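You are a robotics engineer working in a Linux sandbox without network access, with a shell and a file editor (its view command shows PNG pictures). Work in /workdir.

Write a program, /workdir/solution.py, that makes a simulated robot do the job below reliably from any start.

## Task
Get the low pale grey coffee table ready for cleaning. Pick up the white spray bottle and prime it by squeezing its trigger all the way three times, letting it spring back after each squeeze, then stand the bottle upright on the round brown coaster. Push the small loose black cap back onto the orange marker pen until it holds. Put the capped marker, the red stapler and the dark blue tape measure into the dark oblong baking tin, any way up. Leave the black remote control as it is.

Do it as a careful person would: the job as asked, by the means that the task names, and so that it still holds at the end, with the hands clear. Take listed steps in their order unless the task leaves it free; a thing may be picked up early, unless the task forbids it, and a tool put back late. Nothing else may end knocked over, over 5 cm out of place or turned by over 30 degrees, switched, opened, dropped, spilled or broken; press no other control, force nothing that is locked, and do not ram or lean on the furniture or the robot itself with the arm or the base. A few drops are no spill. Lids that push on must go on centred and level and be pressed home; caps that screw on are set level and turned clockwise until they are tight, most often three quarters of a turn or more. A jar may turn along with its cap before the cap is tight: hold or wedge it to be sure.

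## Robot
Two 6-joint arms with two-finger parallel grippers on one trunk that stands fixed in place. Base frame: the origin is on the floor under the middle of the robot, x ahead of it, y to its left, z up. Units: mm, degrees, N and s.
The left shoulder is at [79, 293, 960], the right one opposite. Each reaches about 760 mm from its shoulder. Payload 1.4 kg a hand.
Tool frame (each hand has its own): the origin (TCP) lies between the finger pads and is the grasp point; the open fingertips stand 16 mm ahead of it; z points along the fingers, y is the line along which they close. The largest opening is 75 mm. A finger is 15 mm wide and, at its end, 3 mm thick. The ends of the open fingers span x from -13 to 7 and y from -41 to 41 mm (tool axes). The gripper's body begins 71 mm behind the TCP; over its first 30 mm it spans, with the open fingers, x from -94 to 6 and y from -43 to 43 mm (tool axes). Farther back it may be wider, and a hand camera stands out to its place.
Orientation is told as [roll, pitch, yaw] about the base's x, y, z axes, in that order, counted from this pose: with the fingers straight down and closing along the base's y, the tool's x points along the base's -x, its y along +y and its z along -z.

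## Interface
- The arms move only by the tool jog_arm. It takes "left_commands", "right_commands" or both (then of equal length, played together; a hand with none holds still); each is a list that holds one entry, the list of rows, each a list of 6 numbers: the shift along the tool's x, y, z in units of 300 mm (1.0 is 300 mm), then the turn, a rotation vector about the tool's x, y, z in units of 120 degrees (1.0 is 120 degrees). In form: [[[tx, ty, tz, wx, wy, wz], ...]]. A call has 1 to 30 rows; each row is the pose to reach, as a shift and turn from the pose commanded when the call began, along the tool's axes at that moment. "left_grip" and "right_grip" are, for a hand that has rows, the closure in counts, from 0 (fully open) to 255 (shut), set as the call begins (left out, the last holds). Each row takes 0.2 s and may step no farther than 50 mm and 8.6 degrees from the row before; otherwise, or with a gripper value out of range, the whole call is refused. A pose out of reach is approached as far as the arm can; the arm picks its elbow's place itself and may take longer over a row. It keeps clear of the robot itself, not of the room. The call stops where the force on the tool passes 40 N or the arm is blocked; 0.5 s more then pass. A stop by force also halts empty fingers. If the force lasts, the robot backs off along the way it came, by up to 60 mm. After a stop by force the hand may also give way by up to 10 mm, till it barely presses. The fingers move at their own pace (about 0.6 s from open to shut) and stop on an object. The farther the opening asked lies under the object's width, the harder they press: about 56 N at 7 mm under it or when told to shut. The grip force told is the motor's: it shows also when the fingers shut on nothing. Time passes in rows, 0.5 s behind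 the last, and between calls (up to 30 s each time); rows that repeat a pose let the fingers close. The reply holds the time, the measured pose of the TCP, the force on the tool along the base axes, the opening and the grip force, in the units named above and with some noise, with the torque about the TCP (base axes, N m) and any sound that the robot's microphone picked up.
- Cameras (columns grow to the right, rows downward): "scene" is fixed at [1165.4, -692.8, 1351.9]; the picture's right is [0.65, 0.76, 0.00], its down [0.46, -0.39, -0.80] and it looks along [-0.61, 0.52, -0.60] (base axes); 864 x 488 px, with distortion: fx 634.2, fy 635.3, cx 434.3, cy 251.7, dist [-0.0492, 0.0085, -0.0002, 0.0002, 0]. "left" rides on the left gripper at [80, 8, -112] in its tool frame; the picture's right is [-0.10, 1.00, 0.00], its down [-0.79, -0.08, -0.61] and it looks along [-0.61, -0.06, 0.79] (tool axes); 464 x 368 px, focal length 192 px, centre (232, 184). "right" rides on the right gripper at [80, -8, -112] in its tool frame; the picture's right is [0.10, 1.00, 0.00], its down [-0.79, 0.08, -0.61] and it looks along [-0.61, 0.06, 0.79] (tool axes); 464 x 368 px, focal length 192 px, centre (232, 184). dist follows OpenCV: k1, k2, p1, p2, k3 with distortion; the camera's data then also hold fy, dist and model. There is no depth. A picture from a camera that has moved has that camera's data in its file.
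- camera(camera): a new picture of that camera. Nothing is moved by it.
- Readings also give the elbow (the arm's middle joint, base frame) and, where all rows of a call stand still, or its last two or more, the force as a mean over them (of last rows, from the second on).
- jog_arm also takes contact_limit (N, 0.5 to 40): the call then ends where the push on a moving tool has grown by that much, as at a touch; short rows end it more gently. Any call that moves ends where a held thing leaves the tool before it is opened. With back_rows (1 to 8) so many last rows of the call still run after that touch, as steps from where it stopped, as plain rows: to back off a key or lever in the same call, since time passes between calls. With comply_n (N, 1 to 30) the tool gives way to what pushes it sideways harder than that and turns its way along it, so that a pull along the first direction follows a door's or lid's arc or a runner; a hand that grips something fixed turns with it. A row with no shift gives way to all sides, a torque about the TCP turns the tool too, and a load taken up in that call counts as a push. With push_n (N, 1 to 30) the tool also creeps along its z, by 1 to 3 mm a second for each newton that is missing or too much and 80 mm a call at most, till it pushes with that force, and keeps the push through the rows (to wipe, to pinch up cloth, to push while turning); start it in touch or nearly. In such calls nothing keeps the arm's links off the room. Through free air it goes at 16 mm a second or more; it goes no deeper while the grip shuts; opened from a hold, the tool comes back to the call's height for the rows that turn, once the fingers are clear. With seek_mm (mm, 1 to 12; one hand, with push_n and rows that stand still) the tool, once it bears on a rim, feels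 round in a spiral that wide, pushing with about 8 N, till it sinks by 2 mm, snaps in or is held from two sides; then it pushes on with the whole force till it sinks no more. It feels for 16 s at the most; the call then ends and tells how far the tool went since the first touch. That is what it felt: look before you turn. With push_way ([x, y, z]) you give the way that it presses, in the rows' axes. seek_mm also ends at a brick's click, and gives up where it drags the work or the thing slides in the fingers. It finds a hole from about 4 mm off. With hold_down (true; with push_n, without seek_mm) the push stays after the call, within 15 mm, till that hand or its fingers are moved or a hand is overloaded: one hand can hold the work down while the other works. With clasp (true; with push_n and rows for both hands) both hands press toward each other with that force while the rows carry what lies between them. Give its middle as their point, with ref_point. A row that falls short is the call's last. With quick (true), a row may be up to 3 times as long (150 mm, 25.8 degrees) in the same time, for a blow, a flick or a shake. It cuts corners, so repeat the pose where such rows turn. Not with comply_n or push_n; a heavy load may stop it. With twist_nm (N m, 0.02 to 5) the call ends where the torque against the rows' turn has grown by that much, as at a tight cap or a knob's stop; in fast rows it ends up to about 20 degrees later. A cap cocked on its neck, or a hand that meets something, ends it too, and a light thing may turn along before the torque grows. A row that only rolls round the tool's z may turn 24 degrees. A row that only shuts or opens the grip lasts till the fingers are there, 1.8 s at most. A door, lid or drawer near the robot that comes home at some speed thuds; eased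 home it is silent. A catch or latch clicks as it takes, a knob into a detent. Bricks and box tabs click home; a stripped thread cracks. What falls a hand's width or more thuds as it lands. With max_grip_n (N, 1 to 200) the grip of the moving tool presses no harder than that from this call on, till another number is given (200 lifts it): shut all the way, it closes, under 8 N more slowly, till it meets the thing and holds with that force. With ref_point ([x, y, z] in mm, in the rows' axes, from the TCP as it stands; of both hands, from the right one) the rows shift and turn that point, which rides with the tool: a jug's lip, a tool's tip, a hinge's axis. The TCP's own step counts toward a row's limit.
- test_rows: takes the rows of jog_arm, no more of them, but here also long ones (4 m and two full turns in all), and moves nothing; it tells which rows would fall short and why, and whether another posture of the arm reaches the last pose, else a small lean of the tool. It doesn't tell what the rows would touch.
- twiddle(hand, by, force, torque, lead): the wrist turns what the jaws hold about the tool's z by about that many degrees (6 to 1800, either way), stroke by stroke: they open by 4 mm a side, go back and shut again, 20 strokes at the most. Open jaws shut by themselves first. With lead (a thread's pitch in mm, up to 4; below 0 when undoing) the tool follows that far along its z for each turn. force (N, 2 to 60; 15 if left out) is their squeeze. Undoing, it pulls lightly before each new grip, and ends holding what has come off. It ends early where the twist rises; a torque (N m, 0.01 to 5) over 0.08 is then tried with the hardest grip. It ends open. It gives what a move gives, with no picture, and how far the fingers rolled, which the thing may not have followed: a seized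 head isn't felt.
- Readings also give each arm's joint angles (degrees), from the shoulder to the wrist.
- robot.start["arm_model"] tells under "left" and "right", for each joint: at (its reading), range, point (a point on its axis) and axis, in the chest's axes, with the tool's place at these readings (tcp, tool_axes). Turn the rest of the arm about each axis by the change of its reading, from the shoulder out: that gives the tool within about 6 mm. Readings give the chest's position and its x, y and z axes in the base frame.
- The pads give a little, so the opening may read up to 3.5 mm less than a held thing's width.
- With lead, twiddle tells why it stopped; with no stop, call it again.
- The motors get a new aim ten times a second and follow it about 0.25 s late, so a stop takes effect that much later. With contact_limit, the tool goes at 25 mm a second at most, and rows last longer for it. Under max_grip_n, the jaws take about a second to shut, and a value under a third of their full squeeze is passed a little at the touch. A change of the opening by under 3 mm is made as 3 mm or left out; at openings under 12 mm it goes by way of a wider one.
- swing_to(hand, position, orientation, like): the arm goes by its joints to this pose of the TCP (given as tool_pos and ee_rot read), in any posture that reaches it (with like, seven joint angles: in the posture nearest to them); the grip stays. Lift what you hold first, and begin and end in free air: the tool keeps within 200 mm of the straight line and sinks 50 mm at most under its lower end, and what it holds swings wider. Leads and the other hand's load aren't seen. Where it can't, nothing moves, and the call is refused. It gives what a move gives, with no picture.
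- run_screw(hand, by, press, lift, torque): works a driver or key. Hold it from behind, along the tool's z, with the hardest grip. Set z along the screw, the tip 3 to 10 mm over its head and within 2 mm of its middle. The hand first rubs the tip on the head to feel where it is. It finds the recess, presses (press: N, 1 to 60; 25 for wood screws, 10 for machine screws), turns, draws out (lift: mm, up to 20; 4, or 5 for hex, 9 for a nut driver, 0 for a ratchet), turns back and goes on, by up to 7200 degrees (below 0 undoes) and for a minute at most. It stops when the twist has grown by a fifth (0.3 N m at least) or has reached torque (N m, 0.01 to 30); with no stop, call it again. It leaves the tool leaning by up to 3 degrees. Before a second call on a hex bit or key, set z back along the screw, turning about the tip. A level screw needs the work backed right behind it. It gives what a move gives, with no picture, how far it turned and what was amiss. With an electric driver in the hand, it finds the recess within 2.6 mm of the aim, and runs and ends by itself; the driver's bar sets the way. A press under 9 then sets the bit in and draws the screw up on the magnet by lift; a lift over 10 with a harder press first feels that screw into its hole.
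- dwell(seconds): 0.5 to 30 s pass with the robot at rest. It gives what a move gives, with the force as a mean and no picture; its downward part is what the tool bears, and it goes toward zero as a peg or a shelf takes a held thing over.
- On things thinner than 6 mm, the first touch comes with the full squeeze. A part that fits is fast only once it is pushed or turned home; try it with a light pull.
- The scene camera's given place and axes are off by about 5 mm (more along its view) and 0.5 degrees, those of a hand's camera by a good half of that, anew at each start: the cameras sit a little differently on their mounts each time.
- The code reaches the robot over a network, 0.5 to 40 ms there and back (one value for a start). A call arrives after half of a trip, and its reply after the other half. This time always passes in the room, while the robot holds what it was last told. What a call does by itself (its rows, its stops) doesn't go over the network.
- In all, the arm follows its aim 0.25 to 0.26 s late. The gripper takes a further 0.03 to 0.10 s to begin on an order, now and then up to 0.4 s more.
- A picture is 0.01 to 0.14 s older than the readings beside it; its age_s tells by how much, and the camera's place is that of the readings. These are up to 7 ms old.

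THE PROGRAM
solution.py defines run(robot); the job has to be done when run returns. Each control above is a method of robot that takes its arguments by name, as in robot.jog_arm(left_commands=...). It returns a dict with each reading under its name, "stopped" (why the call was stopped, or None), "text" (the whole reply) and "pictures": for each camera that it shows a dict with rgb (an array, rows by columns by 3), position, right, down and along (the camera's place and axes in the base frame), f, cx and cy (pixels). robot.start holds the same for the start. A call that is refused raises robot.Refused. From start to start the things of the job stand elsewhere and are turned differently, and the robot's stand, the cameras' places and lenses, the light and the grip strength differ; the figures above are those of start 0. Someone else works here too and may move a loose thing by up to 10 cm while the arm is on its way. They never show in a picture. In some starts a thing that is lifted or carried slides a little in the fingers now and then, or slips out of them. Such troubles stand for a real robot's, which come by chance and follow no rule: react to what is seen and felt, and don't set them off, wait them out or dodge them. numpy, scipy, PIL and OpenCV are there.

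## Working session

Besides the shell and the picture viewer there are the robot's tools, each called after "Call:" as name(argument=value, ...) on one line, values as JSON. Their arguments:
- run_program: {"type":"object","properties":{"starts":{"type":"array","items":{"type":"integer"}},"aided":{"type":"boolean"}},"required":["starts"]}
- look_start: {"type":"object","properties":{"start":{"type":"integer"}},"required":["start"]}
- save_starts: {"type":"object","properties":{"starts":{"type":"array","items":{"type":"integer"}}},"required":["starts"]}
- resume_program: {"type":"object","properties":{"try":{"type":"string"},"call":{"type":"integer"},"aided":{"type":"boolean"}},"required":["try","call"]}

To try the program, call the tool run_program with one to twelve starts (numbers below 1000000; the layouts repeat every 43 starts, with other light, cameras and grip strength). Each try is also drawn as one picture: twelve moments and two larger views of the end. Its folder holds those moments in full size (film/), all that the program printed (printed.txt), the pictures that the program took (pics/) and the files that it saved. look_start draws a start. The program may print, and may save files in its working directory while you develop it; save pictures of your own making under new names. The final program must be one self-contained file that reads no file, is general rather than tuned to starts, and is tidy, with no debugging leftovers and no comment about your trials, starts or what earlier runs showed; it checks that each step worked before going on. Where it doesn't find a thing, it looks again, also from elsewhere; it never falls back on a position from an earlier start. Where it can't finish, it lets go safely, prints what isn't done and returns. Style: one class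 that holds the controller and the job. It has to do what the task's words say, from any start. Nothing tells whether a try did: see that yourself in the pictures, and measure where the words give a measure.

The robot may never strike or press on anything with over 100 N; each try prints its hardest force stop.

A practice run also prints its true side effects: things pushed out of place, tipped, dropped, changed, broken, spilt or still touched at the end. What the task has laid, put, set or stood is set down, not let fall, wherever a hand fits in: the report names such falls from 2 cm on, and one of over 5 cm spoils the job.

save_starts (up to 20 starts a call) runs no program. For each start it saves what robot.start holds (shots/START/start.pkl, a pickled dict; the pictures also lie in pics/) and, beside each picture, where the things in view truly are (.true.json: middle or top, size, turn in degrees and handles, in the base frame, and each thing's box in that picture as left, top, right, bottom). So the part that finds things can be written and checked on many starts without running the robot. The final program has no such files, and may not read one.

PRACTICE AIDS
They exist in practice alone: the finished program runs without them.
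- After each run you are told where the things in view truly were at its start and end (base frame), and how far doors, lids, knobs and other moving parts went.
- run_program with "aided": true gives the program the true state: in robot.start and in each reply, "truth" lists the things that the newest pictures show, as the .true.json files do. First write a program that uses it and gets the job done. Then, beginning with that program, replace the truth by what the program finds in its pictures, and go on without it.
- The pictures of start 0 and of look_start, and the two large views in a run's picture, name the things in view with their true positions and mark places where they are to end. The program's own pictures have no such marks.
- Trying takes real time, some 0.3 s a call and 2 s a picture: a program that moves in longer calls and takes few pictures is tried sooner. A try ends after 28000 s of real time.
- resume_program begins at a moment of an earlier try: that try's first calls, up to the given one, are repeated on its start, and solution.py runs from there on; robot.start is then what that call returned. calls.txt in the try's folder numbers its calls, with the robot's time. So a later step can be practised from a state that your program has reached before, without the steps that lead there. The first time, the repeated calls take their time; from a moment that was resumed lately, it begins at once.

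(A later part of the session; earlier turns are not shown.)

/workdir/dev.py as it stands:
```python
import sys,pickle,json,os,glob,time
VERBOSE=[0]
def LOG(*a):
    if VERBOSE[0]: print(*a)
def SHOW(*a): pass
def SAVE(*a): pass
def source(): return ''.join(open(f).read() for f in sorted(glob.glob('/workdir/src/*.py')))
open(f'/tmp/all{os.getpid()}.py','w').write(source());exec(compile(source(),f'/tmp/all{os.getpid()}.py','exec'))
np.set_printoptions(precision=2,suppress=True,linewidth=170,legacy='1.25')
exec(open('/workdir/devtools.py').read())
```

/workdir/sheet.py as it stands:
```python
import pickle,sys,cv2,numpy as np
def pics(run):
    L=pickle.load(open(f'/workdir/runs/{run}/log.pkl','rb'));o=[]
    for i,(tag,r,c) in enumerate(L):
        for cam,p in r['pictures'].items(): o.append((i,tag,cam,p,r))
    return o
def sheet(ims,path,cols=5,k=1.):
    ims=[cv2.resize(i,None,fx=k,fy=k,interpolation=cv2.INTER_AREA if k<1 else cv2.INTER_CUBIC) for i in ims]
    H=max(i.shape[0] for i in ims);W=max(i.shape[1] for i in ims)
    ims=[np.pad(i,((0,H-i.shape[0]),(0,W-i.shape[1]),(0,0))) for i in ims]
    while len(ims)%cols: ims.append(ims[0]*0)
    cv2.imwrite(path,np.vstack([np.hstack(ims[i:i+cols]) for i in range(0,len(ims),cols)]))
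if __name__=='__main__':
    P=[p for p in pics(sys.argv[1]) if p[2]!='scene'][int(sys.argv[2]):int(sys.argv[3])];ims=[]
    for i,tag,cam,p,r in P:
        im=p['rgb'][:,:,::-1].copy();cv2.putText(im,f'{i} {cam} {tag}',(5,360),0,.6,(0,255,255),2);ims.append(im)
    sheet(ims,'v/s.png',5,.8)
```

```bash
cd /workdir && cat src/i_cap.py src/j_tin.py src/k_job.py
```

```text
    # The pen: one hand holds its butt, the other the cap, and they meet in the air.

    def fetch_pen_and_cap(self):
        """Gets the two into different hands; returns the pen's hand and the cap's."""
        def by(name, wanted):
            def purpose(hand, grip, _):
                """The cap must not hide the nib from its hand's camera. The pen's
                nib had best point to the camera's side, and stand well out."""
                sideways, _, forward, place = grip.pose[2]
                if hand != wanted:
                    return np.inf
                if name == "cap":
                    hiding = abs(0.58 * sideways - 0.81 * forward)
                    deep = np.linalg.norm(grip.pose[:2, 3]) < 5.5
                    return 0.6 * ramp(hiding, 0.5, 0.85) if deep and hiding < 0.88 else np.inf
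                if sideways > 0:
                    out = 45 * forward - place
                    return 1.5 * ramp(out, 35, 8) if out > 8 and place < -5 and forward > -0.55 else np.inf
                return 1.5 if place < -32 and forward > -0.1 else np.inf

            return purpose

        def cost(name, hand):
            holder = self.things[name].holder
            if holder:
                return min(by(name, hand)(holder, self.hold(holder), 0), 25)
            return min(self.best_take(name, by(name, hand))[0], 15 if name == "cap" else 10)

        self.locate("pen", "cap")
        hand = min(SIDE, key=lambda hand: cost("pen", hand) + cost("cap", OTHER[hand]))
        purposes = {"pen": by("pen", hand), "cap": by("cap", OTHER[hand])}
        for name, purpose in purposes.items():
            if not self.serves(name, purpose):
                self.ready(name, purpose)
        for name, purpose in purposes.items():
            self.fetch(name, purpose)
        if not self.serves("pen", purposes["pen"]):
            raise RuntimeError("the pen sits badly in the fingers")
        return hand, OTHER[hand]

    def blindness(self, postures, obstacles):
        """How badly (0 to 1) the scene camera would show the cap's mouth at given joint
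        readings: it should look across the view of the cap's hand, with nothing in line."""
        hand, eye = self.things["cap"].holder, self.eye("scene")[:3, 3]
        tool = self.links(hand, postures[hand])[6]
        mouth = tool @ self.things["cap"].pose @ shift(z=-15.5)
        ray = solid(None, *(eye + way * (mouth[:3, 3] - eye) + np.r_[np.eye(3), [-np.ones(3)]] / 9
                            for way in (0.5, 1.4)))
        arms = [part for hand, joints in postures.items()
                for part in arm_shape(self.links(hand, joints), 14)]
        across = np.linalg.norm(np.cross(unit(np.cross(mouth[:3, 2], mouth[:3, 3] - eye)), tool[:3, 1]))
        return max(ramp(gap([ray], arms + obstacles, 6), 6, 0), ramp(across, 0.7, 0.2))

    def plan_mating(self, hand, other):
        """The joint readings of both arms with the cap home, where they can press it hard."""
        frames = np.tile(np.eye(4), (9000, 1, 1))
        frames[:, :3, :3] = Rotation.random(len(frames), self.random).as_matrix()
        frames[:, :3, 3] = self.random.uniform([270, -200, 580], [540, 200, 820], (len(frames), 3))
        spins, obstacles = turn(Z, range(0, 360, 15)), self.obstacles(*SIDE)

        def postures(hand, middle, sign):
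            """For each frame at the cap's mouth: a cost; joints there, drawn back, and their give."""
            where, tools = np.repeat(frames, len(spins), axis=0), spins @ self.hold(hand).pose
            joints, drawn = (self.readings_for(hand, (frames[:, None] @ shift(z=z) @ tools).reshape(-1, 4, 4))
                             for z in (middle, middle + 60 * (sign < 0)))
            give = yielding(link_poses(hand, joints), where[:, :3, 3], sign * where[:, :3, 2])
            costs = (sum(strain(hand, near) for near in (joints, drawn, joints + MOST_PUSH * give))
                     + self.distrust(hand, joints)
                     + 0.3 * RAD * (give**2 * STIFFNESS).sum(axis=1) + (joints[:, 4] / 70) ** 4)
            costs = np.where(np.isfinite(costs), costs, np.inf).reshape(len(frames), -1)
            picks = costs.argmin(axis=1) + len(spins) * np.arange(len(frames))
            return costs.min(axis=1), np.stack([joints, drawn, give], axis=1)[picks]

        def judge(*sides):
            sides = dict(zip((hand, other), sides))
            if any(self.room(hand, joints, 14, obstacles, self.load(hand)) < 30
                   for hand, side in sides.items() for joints in side[:2]):
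                return np.inf
            cost = 1.5 * self.blindness({hand: (side[0] + side[1]) / 2 for hand, side in sides.items()},
                                        obstacles)
            for force in range(0, MOST_PUSH + 1, 2):
                if self.leeway({hand: side[0] + force * side[2] for hand, side in sides.items()}) < 8:
                    return np.inf if force < 18 else cost + (MOST_PUSH + 2 - force) / 3
            return cost

        pen_costs, pen_sides = postures(hand, -MOUTH, 1)
        cap_costs, cap_sides = postures(other, 15.5, -1)
        costs = pen_costs + cap_costs + self.outlying(frames[:, :2, 3]) / 40 + frames[:, 2, 3] / 300
        cost, pen_side, cap_side = cheapest(zip(costs, pen_sides, cap_sides), judge, 1500, 80)
        LOG('mating plan', round(cost,2), pen_side is not None and (self.blindness({hand: pen_side[0], other: (cap_side[0]+cap_side[1])/2}, obstacles), pen_side[0], cap_side[0]))  #DEV
        if cost == np.inf:
            LOG('NOPATH', self.hold(hand).pose[2].round(2), self.hold(other).pose[2].round(2), np.isfinite(costs).sum())  #DEV
            self.empty_hands()
            raise RuntimeError("no place to cap the pen")
        return pen_side[0], cap_side[0]

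    def seating(self):
        """How far the cap's mouth is to the side of its home on the pen, and short of it."""
        x, y, z = carry(inverse(self.pose("pen")) @ self.pose("cap"), -15.5 * Z)
        return np.hypot(x, y), z - MOUTH

    def in_line(self, short, tool):
        """The pose nearest to a given one at which the cap's tool holds it in line with the pen."""
        pen, held = self.pose("pen"), self.things["cap"].pose
        spin = heading((inverse(pen) @ tool @ held)[:2, 0])
        return pen @ shift(z=MOUTH + 15.5 + short) @ turn(Z, spin) @ inverse(held)

    def sight_tip(self, camera):
        """Looks along the cap at the pen's tip, trusting little else on where that is sideways."""
        view, slot = self.picture(camera), self.slot["pen"]
        self.spread[slot, slot] += np.diag([3, 3, 0, 4, 4, 0]) ** 2
        seen = self.match(view, "pen", PEN_TIP)
        seen = "pen" in self.study(view) or seen
        SHOW(self, view)  #DEV
        return seen

    def face_off(self, hand, other):
        """Brings pen and cap to where they are to meet, still well apart."""
        pen_joints, cap_joints = self.plan_mating(hand, other)
        self.make_way(other, pen_joints, 130)
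        self.move(hand, pen_joints)
        self.check_load(hand)
        self.move(other, self.in_line(60, self.links(other, cap_joints)[6]))
        self.check_load(other)

    def line_up(self, hand, other):
        """Brings the cap's mouth just in front of the nib."""
        misses = 0
        for short in (36, 26, 25, 24, 24, 24, 24):
            self.loosen("pen")
            self.loosen("cap")
            for camera in ("scene", hand):
                self.look(camera)
            seen = self.sight_tip(other)
            aside, away = self.seating()
            LOG('line up', seen, round(aside,1), round(away,1))  #DEV
            misses += not seen
            if misses > 2:
                raise self.mishap(other, "the pen doesn't show in front of the cap")
            if seen and aside < 1.6 and away < 28:
                break
            self.line(other, self.in_line(short if seen else 40, self.tool(other)), 5)

    def presser(self, hand, other):
        """A function that presses cap and pen together with some forces (pen's axes) in turn.

        It commands the joints as far beyond home as they give under each force.
        """
        home = self.pose("pen") @ shift(z=MOUTH)
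        rests = {hand: self.aim(hand),
                 other: self.readings_for(other, self.in_line(0, self.tool(other))) + self.arms[other].sag}
        gives = {arm: np.array([yielding(self.links(arm), home[:3, 3], sign * way) for way in home[:3, :3].T])
                 for arm, sign in ((hand, 1), (other, -1))}
        return lambda forces: self.send({arm: tool_at(arm, rests[arm] + forces @ gives[arm]) for arm in rests})

    def feel_in(self, bear):
        """Rubs the cap's rim to and fro on the pen's nose till it slips over; returns whether it did."""
        stopped = bear(np.outer(np.linspace(0, FIRST_PUSH, 4), Z))
        for stroke in range(8):
            aside, away = self.seating()
            LOG('seat', stroke, np.round(self.seating(),1))  #DEV
            if stopped or aside > 10 or not ENTERED < away < 15:
                break
            sweep = (1 + stroke / 5) * np.sin(np.linspace(0, 2 * np.pi, 19))
            stopped = bear([*np.outer(sweep, turn(Z, 67.5 * stroke)[:3, 0]) + 0.3 * Z, 2 * Z, FIRST_PUSH * Z])
        aside, away = self.seating()
        return not stopped and aside < 7 and away <= ENTERED

    def press_home(self, hand, other):
        """Slides the cap over the nib and presses ever harder, till it snaps on.

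        Returns whether it did so and then stands a light pull.
        """
        for short in (19, 13, 6):
            self.line(other, self.in_line(short, self.tool(other)), 3)
            LOG('slide', np.round(self.seating(),1))  #DEV
        bear, push, self.heard = self.presser(hand, other), FIRST_PUSH, ""
        entered = self.feel_in(bear)
        while entered and push < MOST_PUSH and "snap" not in self.heard and self.seating()[0] < 9:
            try:
                if bear(np.outer([push + 1, push + 2, push + 3], Z)):
                    return "snap" in self.heard
            except RuntimeError as trouble:
                self.troubles.append(str(trouble))
                break
            push += 3
            LOG('push', push, np.round(self.seating(),1))  #DEV
        bear(np.outer(np.linspace(push, 0, push // 2 + 2), Z))
        if "snap" not in self.heard:
            return False
        slack = self.seating()[1]
        bear(np.outer([-1, -2, -3, -3], Z))
        LOG('pull', round(slack,1), np.round(self.seating(),1))  #DEV
        holds = self.seating()[1] < slack + 8
        bear(np.outer([-2, -1, 0], Z))
        return holds

    def cap_pen(self):
        if "marker" in self.things:
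            return
        hand, other = self.fetch_pen_and_cap()
        self.face_off(hand, other)
        CHECK(self, 'faced')  #DEV
        for miss in (0, 4, -4, 0):
            self.line_up(hand, other)
            # Pictures tell least along the view of the cap's hand, so new tries aim off that way.
            cap = self.things["cap"]
            cap.pose = shift(*miss * np.cross(Y, cap.pose[:3, 2])) @ cap.pose
            if self.press_home(hand, other):
                break
            self.line(other, self.in_line(36, self.tool(other)), 5)
        else:
            mishap = self.mishap(other, "the cap doesn't hold")
            if self.arms[other].rest:
                # Pictures don't show which end of a fallen cap is open.
                cap.pose = cap.pose @ turn(X, 180)
            elif self.troubles.count(str(mishap)) % 2:
                self.empty_hands()
            raise mishap
        self.register("marker", self.things["pen"].pose, np.zeros((6, 6)), hand)
        del self.things["pen"], self.things["cap"]
        self.arms[hand].held, self.arms[other].held = "marker", None
        self.set_grip(other, 36)
        self.glide(other, self.tool(other) @ shift(z=-50), 10)
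        self.loosen("marker")
        self.look(other)
    # The tin.

    def in_tin(self, name, corner, hand, grip, most):
        """The cost and the pose of laying a thing in its slot of the tin."""
        costs, poses = berths(name, corner)
        return self.lays(hand, grip, name, costs, self.pose("tin") @ poses, most)

    def choose_corner(self):
        """The mirror image of the slots that the hands serve best."""
        def cost(name, corner):
            def purpose(*way):
                return self.in_tin(name, corner, *way)[0]

            easiest = min(grip.cost + purpose(hand, grip, 0) for hand in SIDE
                          for grip in grips(name, 0) if grip.opening == grip.width + 28)
            if name not in self.things:
                return min(easiest, 30)
            holder = self.things[name].holder
            direct = (purpose(holder, self.hold(holder), 0) if holder
                      else self.taker(name, 0, purpose)(self.pose(name), 0)[0])
            return min(direct, easiest + 3, 30)

        corners = list(itertools.product((1, -1), repeat=2))
        costs = [[cost(name, corner) for name in SLOTS] for corner in corners]
        LOG('corners', np.round(costs,1).tolist())  #DEV
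        return corners[np.sum(costs, axis=1).argmin()]

    def is_over_tin(self, name):
        x, y = (inverse(self.pose("tin")) @ self.pose(name))[:2, 3]
        return abs(x) < 112 and abs(y) < 54

    def stow(self, name):
        if name in self.packed:
            return
        if name == "marker" and "pen" in self.things:
            raise RuntimeError("the pen has no cap on")
        self.locate("tin")
        try:
            self.locate(name)
        except RuntimeError:
            # What fell over the tin and shows nowhere else lies in it.
            if name not in self.things or not self.is_over_tin(name):
                raise
        if self.things[name].holder or not self.is_over_tin(name):
            self.corner = self.corner or self.choose_corner()
            hand = self.fetch(name, lambda *way: self.in_tin(name, self.corner, *way)[0])
            cost, pose = self.in_tin(name, self.corner, hand, self.hold(hand), 60)
            if cost == np.inf:
                raise RuntimeError("the tin is out of reach")
            self.lay(hand, inverse(self.pose("tin")) @ pose, "tin")
            self.look(hand)
        if not self.is_over_tin(name):
            raise RuntimeError(f"the {name} isn't in the tin")
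        self.packed[name] = inverse(self.pose("tin")) @ self.pose(name)
        del self.things[name]


    # The job.

    def withdraw(self):
        """Draws the hands back from whatever they were at."""
        if {arm.held for arm in self.arms.values()} == {"pen", "cap"}:
            hand, (aside, away) = self.things["cap"].holder, self.seating()
            if aside < 30 and away < 50:
                self.line(hand, shift(*(60 - away) * self.pose("pen")[:3, 2]) @ self.tool(hand), 6)
        for hand, arm in sorted(self.arms.items(), key=lambda entry: entry[1].held is not None):
            tool, obstacles, load = self.tool(hand), self.obstacles(hand), self.load(hand)

            def room(pose):
                joints = self.solve(hand, pose, 3)
                return -np.inf if joints is None else min(
                    20, self.room(hand, joints, self.opening(hand), obstacles, load))

            goal = max([shift(z=way) @ tool if arm.held else tool @ shift(z=-way)
                        for way in (0, 25, 50, 75, 100)], key=room)
            if apart(tool, goal)[0] > 1:
                arm.sag = np.zeros(6)
                self.line(hand, goal, 10)

    def attempt(self, step, tries=ATTEMPTS):
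        """Does a step, looking about and starting it anew after any mishap."""
        for mishaps in range(tries):
            for action in [self.withdraw, lambda: self.look("scene")] * (mishaps > 0) + [step]:
                try:
                    action()
                    if action is step:
                        return True
                except (RuntimeError, self.robot.Refused) as trouble:
                    self.troubles.append(str(trouble))
                    LOG('TROUBLE', trouble, [(f.name,f.lineno) for f in traceback.extract_tb(trouble.__traceback__)[1:]])  #DEV
        return False

    def clear_hands(self):
        self.withdraw()
        for hand in SIDE:
            self.park(hand)

    def check_bottle(self):
        """Makes sure that the bottle still stands on the coaster."""
        self.clear_hands()
        self.look("scene")
        self.stand_bottle()

    def perform(self, step):
        """Does a step; if that fails for good, it leaves the hands empty and returns False."""
        done = self.attempt(step)
        if not done and not self.attempt(self.empty_hands, 4):
            self.attempt(self.sink_loads, 2)
        return done

    def run(self):
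        steps = {"prime the bottle": self.prime_bottle,
                 "stand the bottle on the coaster": self.stand_bottle,
                 "cap the pen": self.cap_pen,
                 "put the marker in the tin": lambda: self.stow("marker"),
                 "put the stapler in the tin": lambda: self.stow("stapler"),
                 "put the tape measure in the tin": lambda: self.stow("tape"),
                 "leave the bottle on the coaster": self.check_bottle}
        undone = list(steps)
        if self.attempt(self.survey):
            for title, step in steps.items():
                CHECK(self, title.split()[0] + title.split()[2])  #DEV
                if self.perform(step):
                    undone.remove(title)
        self.attempt(self.clear_hands)
        if self.troubles:
            print("Mishaps:", "; ".join(dict.fromkeys(self.troubles)))
        print("Not done: " + "; ".join(undone) if undone else "The job is done.")


def run(robot):
    Job(robot).run()
```

```bash
cd /workdir && cat build.py && cat hooks.py && cat t_job.py && cat lg.sh && cat t_fall.py
```

```text
import sys,glob,re
src=''.join(open(f).read() for f in sorted(glob.glob('/workdir/src/*.py')))
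if len(sys.argv)>1 and sys.argv[1]=='final':
    out=''.join(l for l in src.splitlines(True) if '#DEV' not in l).rstrip()+'\n'
else:
    out=src+'\n\n'+open('/workdir/devtools.py').read()+open('/workdir/hooks.py').read()+'install()\n'+(open(sys.argv[1]).read() if len(sys.argv)>1 else '')
open('/workdir/solution.py','w').write(out);compile(out,'solution.py','exec');print(len(out.splitlines()),'lines')
import pickle,json,os,sys,time,traceback,copy
_log=[];_n=[0];JOB=[None];_state=[None]
def LOG(*a):
    j=JOB[0]
    with open('log.txt','a') as f: print('%6.1f'%(j.reply['t'] if j else 0),*a,file=f)
def SAVE(n,o):
    pickle.dump([(r,{k:(v.astype(np.uint8) if k=='rgb' else v) for k,v in vars(w).items() if k in('camera',)},w.raw) for r,w in o] if n=='shots' else o,open(n+'.pkl','wb'))
def STATE(j): return copy.deepcopy({k:v for k,v in vars(j).items() if k not in('robot',)}|{'reply':{k:v for k,v in j.reply.items() if k!='pictures'}})
def SHOW(j,view,tag=''):
    _n[0]+=1;os.makedirs('ov',exist_ok=True);cv2.imwrite('ov/%03d.jpg'%_n[0],overlay(j,view,'%d t=%.0f %s %s'%(_n[0],j.reply['t'],view.camera,tag)));LOG('PIC',_n[0],view.camera)
    pickle.dump((_state[0],view.camera,{**view.raw,'rgb':cv2.imencode('.png',view.raw['rgb'])[1]}),open('ov/%03d.pkl'%_n[0],'wb'))
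    tr={t['name']:t for t in view.truth or []}
    if tr and any(t.holder for t in j.things.values()): LOG('truth',{m:(tr[m]['centre'],tr[m].get('yaw'),tr[m].get('tilt')) for n,m in NAMES.items() if m in tr and n in j.things and j.things[n].holder})
class Counted:
    def __init__(s,r): s.r=r;s.n=0;s.start=r.start;s.Refused=r.Refused
    def __getattr__(s,k):
        def f(**a):
            s.n+=1;r=getattr(s.r,k)(**a)
            for l in r['text'].split('\n'):
                if any(w in l for w in('sound','click','thud','microphone','heard')): LOG('SOUND',l)
            return r
        return f
def CHECK(j,name):
    pickle.dump(STATE(j),open(name+'.state','wb'));LOG('CHECKPOINT',name,'call',j.robot.n)
def RESUME(robot,run,name):
    j=Job.__new__(Job);j.__dict__.update(pickle.load(open(f'/workdir/runs/{run}/{name}.state','rb')));j.robot=Counted(robot);JOB[0]=j;return j
def install():
    np.set_printoptions(precision=2,suppress=True,linewidth=200,legacy='1.25')
    init=Job.__init__;study=Job.study
    def init2(s,robot): init(s,Counted(robot));JOB[0]=s
    Job.__init__=init2
    def study2(s,view,*a,**k): _state[0]=STATE(s);return study(s,view,*a,**k)
    Job.study=study2
    def picture(s,camera):
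        r=s.robot.camera(camera=camera);v=make_view(camera,r['pictures'][camera]);v.raw=r['pictures'][camera];v.truth=r.get('truth');return v
    Job.picture=picture
from off import *
import sys,multiprocessing,io,contextlib
spy();G=Job.route.__closure__[0].cell_contents.__globals__
def one(a):
    n,seed=a;L=[];G['LOG']=globals()['LOG']=lambda *a:L.append(a);sys.modules['off'].LOG=G['LOG'];G['CHECK']=lambda *a:0;G['traceback']=__import__('traceback')
    j=world(n);r=np.random.default_rng(seed*100+n)
    j.error[j.slot['trunk']]=r.normal(0,[.3,.4,1.5,7,7,3])+[0,-1.2,0,0,0,-5]
    for h in SIDE: j.error[j.slot[h,'offset']]=r.normal(0,[1.8,.7,1,2.3,1.6,2.8]);j.arms[h].command=tool_at(h,parked(h));j.arms[h].adrift=False
    j.robot=d=Dry(j);d.w=50;j.reply=dict(j.reply,text='',stopped=None)
    j.look=lambda c:set(j.things);j.sight_tip=lambda c:True;y0=j.pose('pen')[1,3];fl=n in(3,13);j.field=ConvexHull([*(j.pose(k)[:2,3] for k in j.things),*box((360 if fl else j.pose('pen')[0,3]-130,560),(max(y0-230,-310),310),(0,))[:,:2]]).equations;j.survey=lambda:0
    take,sg=j.take,j.set_grip
    def take2(name,hand,grip): d.w=grip.width;take(name,hand,grip);d.w=50
    def sg2(hand,o,*a): sg(hand,o if o else d.w)
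    j.take,j.set_grip=take2,sg2
    def ph(a,b): j.line(b,j.in_line(0,j.tool(b)));return True
    j.press_home=ph
    if PRE: PRE(j,r)
    t=time.time()
    with contextlib.redirect_stdout(io.StringIO()) as o: j.run()
    tk=' '.join(l[1][:3]+l[2][0].upper() for l in L if l[0]=='take');tr=list(dict.fromkeys(str(l[1])+'@'+'>'.join(f for f,_ in l[2][-4:]) for l in L if l[0]=='TROUBLE'))
    np_=[l for l in L if l[0]=='NOPATH'][:1]
    return f"{n:2d} {time.time()-t:3.0f}s {tk} {'' if 'is done' in o.getvalue() else o.getvalue().splitlines()[-1][:90]} {tr[:3] or ''} {np_ or ''}"
PRE=None
if __name__=='__main__':
    os.chdir('/tmp');seed=int(sys.argv[1]);ns=list(map(int,sys.argv[2:])) or range(30)
    with multiprocessing.Pool(2) as p:
        for s in p.imap(one,[(n,seed) for n in ns]): print(s,flush=True)
#!/bin/bash
# lg.sh run [grep pattern]
grep -vE " (match|seek) " /workdir/runs/$1*/log.txt | grep -E "${2:-.}" | cut -c1-${3:-200}
from off import *
def fallen(n,r):
    j=world(n)
    for _ in range(200):
        rest=r.integers(1,3);w=r.random();foot=j0(j,w)+r.normal(0,25,2)
        p=shift(*foot)@turn(Z,r.uniform(0,360))@RESTS['bottle'][rest]
        if gap(j.solids('bottle',p),j.obstacles('bottle','coaster','pen','cap',*SIDE))>0 and j.outlying(carry(p,[[0,0,130]])[:,:2])[0]<60: break
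    j.register('bottle',p,on_table('bottle',p,1,1));return j
def j0(j,w): return (1-w)*j.pose('bottle')[:2,3]+w*np.array([400,0])
if __name__=='__main__':
  print([(round(g.pose[2,3]),round(float(np.degrees(np.arcsin(-g.pose[2,2])))),round(g.pose[2,0]),round(g.opening)) for g in grips('bottle',1) if g.opening>57])
  r=np.random.default_rng(0);R=[]
  for n in list(range(30))*2:
    j=fallen(n,r);p=j.pose('bottle');c,h,g=j.best_take('bottle',lambda *w:j.raising(*w)[0]);c2=j.best_take('bottle',any_grip)[0]
    R.append(c<np.inf)
    if c==np.inf: print(n,carry(p,190*Z)[:2].round(),round(heading(p[:2,2])),'any',round(c2,1),end=' | ')
  print('\n',np.mean(R))
```

```bash
cd /workdir && sed -i 's/j.look=lambda c:set(j.things);/j.look=lambda c:set(j.things);j.check_load=lambda h:0;/' t_job.py && python build.py && cat off.py && OMP_NUM_THREADS=1 timeout 560 python t_job.py 11 0 1 2 3 4 5 6 7 8 9 10 11 12 13
```

```text
2244 lines
from dev import *
class Fake:
    Refused=KeyError
    def __init__(s,n): s.start=pickle.load(open(f'/workdir/shots/{n}/start.pkl','rb'))
def setjoints(j,hand,q):
    s=-SIDE[hand];j.reply=dict(j.reply);j.reply[hand+'_joint angles']=[s*q[0],q[1],0,q[2],q[3],s*q[4]+90,s*q[5]]
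def world(n):
    j=Job(Fake(n));T=true_poses(n)
    for k,p in T.items(): j.register(k,settled(k,p),on_table(k,p,1,1))
    for h in SIDE: setjoints(j,h,parked(h))
    j.field=ConvexHull([p[:2,3] for p in T.values()]).equations
    return j
def load(run,n):
    st,cam,raw=pickle.load(open(glob.glob(f'/workdir/runs/{run}*')[0]+'/ov/%03d.pkl'%n,'rb'));raw['rgb']=cv2.imdecode(raw['rgb'],1)
    j=Job.__new__(Job);j.__dict__.update(st);v=make_view(cam,raw);v.raw=raw;return j,v
def shots(run):
    d=glob.glob(f'/workdir/runs/{run}*')[0];S=[]
    for r,c,raw in pickle.load(open(d+'/shots.pkl','rb')):
        v=make_view(c['camera'],raw);v.raw=raw;S.append((r,v))
    n=int(d.split('start')[-1]);return n,Job(Fake(n)),S
from sheet import sheet
class Halt(Exception): pass
class Dry:
    """follows commands exactly; stops at a picture"""
    Refused=KeyError;n=0
    def __init__(s,j): s.j=j
    def test_rows(s,**k): return {'text':''}
    def camera(s,**k): raise Halt
    def dwell(s,**k): return s.j.reply
    def swing_to(s,**k): return s.j.reply
    def jog_arm(s,**k):
        j=s.j;old=j.reply
        for h in SIDE:
            if h+'_commands' in k:
                r=np.array(k[h+'_commands'][0][-1]);P=j.arms[h].command@from_twist(np.r_[r[3:]*120,r[:3]*300]);setjoints(j,h,joints_for(h,P)-friction(link_poses(h,joints_for(h,P)))*j.arms[h].way)
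            if h+'_grip' in k: j.reply=dict(j.reply);j.reply[h+'_width']=max(75*(1-k[h+'_grip']/255),j.arms[h].width if j.arms[h].held else 0)
        new=dict(j.reply,stopped=None,text='');j.reply=old;return new
def dry(run,n):
    if isinstance(n,str): j=Job.__new__(Job);j.__dict__.update(pickle.load(open(glob.glob(f'/workdir/runs/{run}*')[0]+f'/{n}.state','rb')))
    else: j,v=load(run,n);j.study(v)
    j.robot=Dry(j);return j
def explain(j,hand,q):
    L=j.links(hand,q);arm=arm_shape(L,j.opening(hand))[1:]+placed(L[6],j.load(hand))
    o={'trunk':TRUNK,'arm':arm_shape(j.links(OTHER[hand]),j.opening(OTHER[hand]))}|{n:j.solids(n) for n,t in j.things.items() if t.holder!=hand}
    return {k:round(gap(arm,p)) for k,p in o.items() if gap(arm,p)<60},'low',round(lowest(arm)-TABLE),'leeway',round(j.leeway({hand:q}))
def spy():
    old=Job.route
    def route(s,hand,goal,m):
        r=old(s,hand,goal,m)
        if not r and m<15: LOG("NOPATH",hand,s.joints(hand).round(),explain(s,hand,s.joints(hand)),goal.round(),explain(s,hand,goal))
        return r
    Job.route=route
 0  20s botL penR capL staR tapL   
 1  21s botL penR capL marL staR tapL   
 2  11s botL penR capL marL staL tapL   
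 3  12s botL penL penR capL staL staR tapR   
 4  12s botL botR penR capL marL staR tapL   
 5  12s botL penR penL capR staR tapL   
 6  13s botL penR capL marL staR staL tapL   
 7  10s botL penR capL marL staR tapL   
 8   9s botL penR capL staR tapL   
 9   9s botL penR capL marL staR tapL   
10  11s botL penR capL marL staR tapL   
11   9s botR penR penL capR staR tapL   
12   6s botL penR capL staR tapL   
13  12s botL capL capL penL capR marR staL staR tapR   
```

Call:
run_program(starts=[3,20,7,8], aided=false)

```text
start 3: the program ran to its end; ended at 1990 s after 1981 calls; force stops 0; side effects: none; picture: runs/027_start3/film.png
truly, at the start (base frame, mm): spray bottle middle [262.0, -67.0, 587.0], turned 24.0 degrees; spray bottle trigger middle [228.0, -82.0, 677.0], turned to -0.0 degrees (shut 0.0, open 20.0); coaster middle [315.0, 50.0, 455.0], turned -173.0 degrees; marker pen middle [479.0, 101.0, 459.0], turned -73.0 degrees; loaf tin middle [526.0, -116.0, 487.0], turned -84.0 degrees; stapler middle [647.0, 227.0, 468.0], turned -102.0 degrees; tape measure middle [403.0, -305.0, 485.0], turned 81.0 degrees; coffee table middle [411.0, -200.0, 225.0], turned 180.0 degrees; marker cap middle [596.0, 50.0, 467.0], turned 180.0 degrees; remote control middle [221.0, 250.0, 461.0], turned -120.0 degrees; stapler arm middle [647.0, 225.0, 493.0], turned to -0.0 degrees (shut 0.0, open 9.0)
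truly, at the end (base frame, mm): spray bottle middle [314.0, 47.0, 593.0], turned 48.0 degrees; spray bottle trigger middle [290.0, 20.0, 683.0], turned to -0.0 degrees (shut 0.0, open 20.0); coaster middle [315.0, 50.0, 455.0], turned -173.0 degrees; marker pen middle [327.0, -55.0, 459.0], turned 91.0 degrees; loaf tin middle [526.0, -116.0, 487.0], turned -84.0 degrees; stapler middle [532.0, -136.0, 472.0], turned -84.0 degrees; tape measure middle [520.0, -32.0, 489.0], turned 9.0 degrees
truly, parts that move: spray bottle trigger turns from 0 (shut) to 20 (open) degrees: -0 at the start, -0 to 20 on the way, -0 at the end; stapler arm turns from 0 (shut) to 9 (open) degrees: -0 at the start, -0 to -0 on the way, -0 at the end
Mishaps: the arm can't follow its path; the pen has been moved; no good way to hold the marker
Not done: put the marker in the tin

start 20: the program ran to its end; ended at 473 s after 486 calls; force stops 0; side effects: none; picture: runs/027_start20/film.png
truly, at the start (base frame, mm): spray bottle middle [662.0, -115.0, 587.0], turned 42.0 degrees; spray bottle trigger middle [635.0, -139.0, 677.0], turned to -0.0 degrees (shut 0.0, open 20.0); coaster middle [673.0, -264.0, 455.0], turned 158.0 degrees; marker pen middle [437.0, -324.0, 459.0], turned 107.0 degrees; loaf tin middle [376.0, -161.0, 487.0], turned 168.0 degrees; stapler middle [281.0, -441.0, 468.0], turned 124.0 degrees; tape measure middle [430.0, -38.0, 485.0], turned 172.0 degrees; stapler arm middle [280.0, -440.0, 493.0], turned to -0.0 degrees (shut 0.0, open 9.0); marker cap middle [320.0, -273.0, 467.0], turned 0.0 degrees
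truly, at the end (base frame, mm): spray bottle middle [673.0, -261.0, 593.0], turned 2.0 degrees; spray bottle trigger middle [636.0, -262.0, 683.0], turned to -0.0 degrees (shut 0.0, open 20.0); coaster middle [673.0, -264.0, 455.0], turned 158.0 degrees; marker pen middle [366.0, -138.0, 463.0], turned -102.0 degrees; loaf tin middle [378.0, -162.0, 487.0], turned 169.0 degrees; stapler middle [355.0, -171.0, 472.0], turned 168.0 degrees; tape measure middle [460.0, -173.0, 489.0], turned -102.0 degrees
truly, parts that move: spray bottle trigger turns from 0 (shut) to 20 (open) degrees: -0 at the start, -0 to 20 on the way, -0 at the end; stapler arm turns from 0 (shut) to 9 (open) degrees: -0 at the start, -0 to -0 on the way, -0 at the end
Mishaps: the pen has been moved; the stapler has been moved
The job is done.

start 7: the program ran to its end; ended at 336 s after 325 calls; force stops 0; side effects: none; picture: runs/027_start7/film.png
truly, at the start (base frame, mm): spray bottle middle [646.0, 237.0, 587.0], turned -16.0 degrees; spray bottle trigger middle [610.0, 247.0, 677.0], turned to -0.0 degrees (shut 0.0, open 20.0); coaster middle [658.0, 10.0, 455.0], turned -165.0 degrees; marker pen middle [441.0, -51.0, 459.0], turned 107.0 degrees; loaf tin middle [423.0, 123.0, 487.0], turned 16.0 degrees; stapler middle [285.0, -254.0, 468.0], turned 134.0 degrees; tape measure middle [481.0, 317.0, 485.0], turned 42.0 degrees; marker cap middle [324.0, 0.0, 467.0], turned 0.0 degrees; coffee table middle [509.0, 250.0, 225.0], turned 0.0 degrees; stapler arm middle [284.0, -253.0, 493.0], turned to -0.0 degrees (shut 0.0, open 9.0)
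truly, at the end (base frame, mm): spray bottle middle [657.0, 11.0, 593.0], turned 3.0 degrees; spray bottle trigger middle [621.0, 9.0, 683.0], turned to -0.0 degrees (shut 0.0, open 20.0); coaster middle [658.0, 10.0, 455.0], turned -165.0 degrees; marker pen middle [400.0, 95.0, 463.0], turned 106.0 degrees; loaf tin middle [423.0, 123.0, 487.0], turned 16.0 degrees; stapler middle [394.0, 137.0, 472.0], turned -164.0 degrees; tape measure middle [497.0, 138.0, 489.0], turned -74.0 degrees
truly, parts that move: spray bottle trigger turns from 0 (shut) to 20 (open) degrees: -0 at the start, -0 to 20 on the way, -0 at the end; stapler arm turns from 0 (shut) to 9 (open) degrees: -0 at the start, -0 to -0 on the way, -0 at the end
Mishaps: the fingers didn't get round the bottle; the tin has moved
The job is done.

start 8: the program ran to its end; ended at 316 s after 304 calls; force stops 0; side effects: none; picture: runs/027_start8/film.png
truly, at the start (base frame, mm): spray bottle middle [653.0, 146.0, 587.0], turned -34.0 degrees; spray bottle trigger middle [623.0, 167.0, 677.0], turned to -0.0 degrees (shut 0.0, open 20.0); coaster middle [654.0, -38.0, 455.0], turned 98.0 degrees; marker pen middle [387.0, -76.0, 459.0], turned 108.0 degrees; loaf tin middle [352.0, 84.0, 487.0], turned -179.0 degrees; stapler middle [350.0, -280.0, 468.0], turned -76.0 degrees; tape measure middle [435.0, 299.0, 485.0], turned -13.0 degrees; stapler arm middle [350.0, -281.0, 493.0], turned to -0.0 degrees (shut 0.0, open 9.0); marker cap middle [270.0, -25.0, 467.0], turned 0.0 degrees; coffee table middle [455.0, 225.0, 225.0], turned 0.0 degrees; remote control middle [645.0, -225.0, 461.0], turned 60.0 degrees
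truly, at the end (base frame, mm): spray bottle middle [655.0, -40.0, 593.0], turned -30.0 degrees; spray bottle trigger middle [624.0, -22.0, 683.0], turned to -0.0 degrees (shut 0.0, open 20.0); coaster middle [654.0, -38.0, 455.0], turned 98.0 degrees; marker pen middle [371.0, 66.0, 463.0], turned -88.0 degrees; loaf tin middle [352.0, 84.0, 487.0], turned -179.0 degrees; stapler middle [369.0, 98.0, 472.0], turned 3.0 degrees; tape measure middle [273.0, 75.0, 489.0], turned -88.0 degrees
truly, parts that move: spray bottle trigger turns from 0 (shut) to 20 (open) degrees: -0 at the start, -0 to 20 on the way, -0 at the end; stapler arm turns from 0 (shut) to 9 (open) degrees: -0 at the start, -0 to -0 on the way, -0 at the end
The job is done.
```

```bash
cd /workdir && ./lg.sh 027_start3 "TROUBLE|CHECK|SOUND|STOP|seat|push|pull|line up|take |lay |ready|corners|short" 220 | head -120
```

```text
  35.2 CHECKPOINT primebottle call 41
  35.2 ready bottle 0.63
  68.4 take bottle left off [-0.3  -0.02  0.04 -1.74  2.25 -0.01] grip [-179.    0.   16.    0.    0.  254.]
  90.1 right hand would fall short: row 6, 7 (row 6: the arm would meet the other arm; short by 6.0 mm and 0.0 degrees; no clear posture reaches the last pose from here; it does with the tool turned by [-1.0, -4.0, -15.0
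  90.1 TROUBLE the arm can't follow its path [('prime_bottle', 1796), ('squeeze', 1765), ('glide', 1145), ('line', 1140), ('drive', 1127), ('send', 1098)]
 108.5 right hand would fall short: row 6, 7, 8 (row 6: the arm would meet the other arm; short by 4.0 mm and 0.0 degrees; no clear posture reaches the last pose from here; it does with the tool turned by [12.0, 3.0, 9.0
 108.5 TROUBLE the arm can't follow its path [('prime_bottle', 1796), ('squeeze', 1765), ('glide', 1145), ('line', 1140), ('drive', 1127), ('send', 1098)]
 133.0 SOUND heard: click
 141.6 SOUND heard: click
 149.2 SOUND heard: click
 157.8 CHECKPOINT standbottle call 147
 175.6 lay bottle left off [-0.24 -0.24  0.1   0.31  2.29 -1.27]
 180.7 CHECKPOINT cappen call 170
 180.7 ready pen 3.22
 180.7 ready cap inf
 196.8 take cap left off [ 0.04  0.39 -0.12  0.95 -0.76  0.16] grip [ 33. 124. -16.  -6.   4.  15.]
 211.0 lay cap left off [ 0.08 -1.    0.19 -3.    0.84  3.38]
 215.4 ready cap inf
 222.3 TROUBLE the pen has been moved [('cap_pen', 2019), ('fetch_pen_and_cap', 1852), ('ready', 1659), ('take', 1601), ('grasp', 1582), ('confirm', 1548)]
 222.3 ready pen inf
 237.8 take pen left off [-0.02  0.16 -0.04  0.17  1.59  1.09] grip [  0.  60.   0. -12.   0. -10.]
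 256.5 lay pen left off [ 0.51 -0.02 -0.19 -0.69 -0.5   0.03]
 260.9 ready pen 2.12
 260.9 ready cap 0.41
 260.9 ready pen 2.12
 278.2 take pen right off [ 0.01  0.11 -0.03 -1.    1.65  0.2 ] grip [-147.    0. -103.  -12.    0.  -46.]
 281.3 ready cap 0.42
 299.2 take cap left off [-0.04  0.11 -0.04  1.25  0.24  0.33] grip [ 76. 132. -20.   0.   0.  10.]
 324.1 CHECKPOINT faced call 293
 324.1 line up None 5.7 59.1
 327.0 line up None 5.7 41.2
 328.7 line up True 4.1 40.3
 330.9 line up True 2.7 24.2
 332.6 line up True 3.5 28.5
 334.3 line up True 3.5 23.9
 335.8 line up True 1.4 25.2
 342.0 seat 0 [3.3 8. ]
 346.7 seat 1 [4.5 8.1]
 351.5 seat 2 [ 1.9 -0.6]
 352.6 push 6 [ 1.9 -1.2]
 353.8 push 9 [ 2.5 -2.2]
 353.8 SOUND heard: snap
 354.9 push 12 [ 2.7 -4.1]
 358.4 pull 0.4 [2.6 2.4]
 362.8 CHECKPOINT putmarker call 347
 362.8 corners [[2.1, 3.7, 3.4], [0.9, 4.3, 3.4], [3.1, 3.8, 3.3], [1.4, 4.4, 3.3]]
 387.3 lay marker right off [-0.08  0.57 -0.31  1.65  0.84  0.27]
 391.7 ready marker inf
 401.5 take marker right off [ 0.08 -0.04 -0.02  0.52 -0.29  0.15] grip [-138.    0. -116.  -12.    0.  -20.]
 414.1 lay marker right off [ 0.16  0.04 -0.07 -2.44 -1.15  0.6 ]
 418.5 ready marker inf
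 431.1 take marker right off [ 0.09  0.12  0.06  1.65 -0.49  0.03] grip [-138.    0. -116.  -12.    0.    0.]
 442.9 lay marker right off [ 0.04 -0.38  0.06 -3.55  0.06  2.16]
 447.3 ready marker inf
 455.5 take marker right off [ 0.08  0.19 -0.08  0.22 -0.17 -0.56] grip [-138.    0. -116.  -12.    0.    0.]
 469.6 lay marker right off [ 0.01 -0.11  0.17 -3.81  4.04  1.14]
 474.0 ready marker inf
 486.1 take marker right off [ 0.43  0.31 -0.27  1.75 -3.43  0.5 ] grip [-138.    0. -116.  -12.    0.    0.]
 499.1 lay marker right off [-0.29 -0.35  0.16 -2.69  2.07  1.1 ]
 503.6 ready marker inf
 511.8 take marker right off [-0.1   0.23  0.09 -0.41  0.2  -0.15] grip [-138.    0. -116.  -12.    0.    0.]
 514.8 TROUBLE no good way to hold the marker [('<lambda>', 2159), ('stow', 2090), ('fetch', 1687), ('ready', 1664)]
 530.3 lay marker right off [ 0.14 -0.05 -0.02 -2.31  0.54  1.36]
 534.7 ready marker inf
 543.1 take marker right off [ 0.12 -0.03 -0.1   0.02 -1.09  0.05] grip [-138.    0. -116.  -12.    0.    0.]
 554.7 lay marker right off [-0.23  0.06  0.02 -1.31  1.07  1.1 ]
 559.1 ready marker inf
 568.6 take marker right off [ 0.14  0.25 -0.07  3.17 -0.15  1.8 ] grip [-138.    0. -116.  -12.    0.  -20.]
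 581.2 lay marker right off [ 0.08 -0.28  0.34 -4.55 -1.03  1.35]
 585.6 ready marker inf
 598.0 take marker right off [ 0.15  0.04 -0.06  0.93 -1.5   0.92] grip [-138.    0. -116.  -12.    0.  -20.]
 611.8 lay marker right off [ 0.15  0.12 -0.11  1.25  1.21  0.31]
 616.5 ready marker inf
 630.0 take marker right off [ 0.21  0.22 -0.18  1.5  -1.17 -0.88] grip [-138.    0. -116.  -12.    0.    0.]
 642.4 lay marker right off [-0.07 -0.41  0.15 -3.14  0.18  0.86]
 646.8 ready marker inf
 656.4 take marker right off [-0.38 -0.1  -0.38 -2.    1.7   0.13] grip [-138.    0. -116.  -12.    0.    0.]
 659.5 TROUBLE no good way to hold the marker [('<lambda>', 2159), ('stow', 2090), ('fetch', 1687), ('ready', 1664)]
 670.2 lay marker right off [-0.16 -0.33  0.25 -3.02  2.81  0.9 ]
 674.6 ready marker inf
 684.0 take marker right off [-0.11  0.11 -0.06  0.36  1.75 -0.01] grip [-138.    0. -116.  -12.    0.    0.]
 697.2 lay marker right off [ 0.24  0.3  -0.26 -0.33  0.65 -0.64]
 701.6 ready marker inf
 716.9 take marker right off [-0.03  0.07 -0.05  0.88 -0.7  -0.87] grip [-138.    0. -116.  -12.    0.    0.]
 730.7 lay marker right off [-0.32  0.14 -0.02  0.52 -0.02  0.79]
 735.1 ready marker inf
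 743.6 take marker right off [ 0.06  0.05  0.18 -0.44  0.23  1.13] grip [-138.    0. -116.  -12.    0.  -20.]
 756.5 lay marker right off [-0.02  0.14 -0.01 -0.06 -0.25  0.34]
 761.1 ready marker inf
 769.5 take marker right off [ 0.04  0.08  0.02 -0.12 -0.04 -0.33] grip [-138.    0. -116.  -12.    0.    0.]
 786.1 lay marker right off [ 0.11  0.13  0.04 -2.35 -0.81  0.75]
 790.5 ready marker inf
 801.7 take marker right off [-0.12  0.32  0.04  1.34 -0.41  0.62] grip [-138.    0. -116.  -12.    0.    0.]
 804.8 TROUBLE no good way to hold the marker [('<lambda>', 2159), ('stow', 2090), ('fetch', 1687), ('ready', 1664)]
 814.3 lay marker right off [ 0.12 -0.32  0.16 -4.88 -0.17  0.95]
 818.7 ready marker inf
 828.3 take marker right off [ 0.08  0.26 -0.24 -0.89 -0.03 -0.53] grip [-138.    0. -116.  -12.    0.    0.]
 843.0 lay marker right off [ 0.01 -0.06  0.11 -1.47 -1.14  2.05]
 847.4 ready marker inf
 857.2 take marker right off [ 0.11 -0.04  0.2   1.11  0.01 -1.39] grip [-138.    0. -116.  -12.    0.    0.]
 869.8 lay marker right off [ 0.08 -0.   -0.24 -1.27 -2.98  1.75]
 874.2 ready marker inf
 888.4 take marker right off [-0.1   0.36  0.27  2.46  1.01  0.14] grip [-147.    0. -103.  -12.    0.    0.]
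 905.1 lay marker right off [ 0.01  0.23 -0.18 -2.16 -0.9   2.48]
 909.5 ready marker inf
 918.4 take marker right off [ 0.02  0.02 -0.09 -0.79 -0.82  0.01] grip [-156.    0.  -90.  -12.    0.    0.]
 932.1 lay marker right off [ 0.03 -0.3   0.15 -1.74 -4.01  2.46]
 936.5 ready marker inf
 945.2 take marker right off [ 0.07  0.01 -0.22 -1.19 -1.62 -0.89] grip [-156.    0.  -90.  -12.    0.    0.]
 948.5 TROUBLE no good way to hold the marker [('<lambda>', 2159), ('stow', 2090), ('fetch', 1687), ('ready', 1664)]
 961.5 lay marker right off [-0.1  -0.16 -0.04 -1.46 -0.02  1.56]
 965.9 ready marker inf
 977.3 take marker right off [-0.1   0.14  0.1   0.85  0.5  -0.12] grip [-138.    0. -116.  -12.    0.    0.]
 989.6 lay marker right off [-0.06 -0.05  0.26 -3.62 -1.65  1.3 ]
 994.0 ready marker inf
1002.7 take marker right off [ 0.12 -0.28 -0.19 -1.34  1.03 -0.84] grip [-138.    0. -116.  -12.    0.    0.]
1015.8 lay marker right off [-0.03 -0.14  0.22 -3.17  0.82  0.25]
1020.2 ready marker inf
1035.3 take marker right off [ 0.21  0.32 -0.11  1.28 -0.56  0.52] grip [-138.    0. -116.  -12.    0.    0.]
1049.6 lay marker right off [-0.04  0.27  0.06 -0.48 -0.38  0.96]
```

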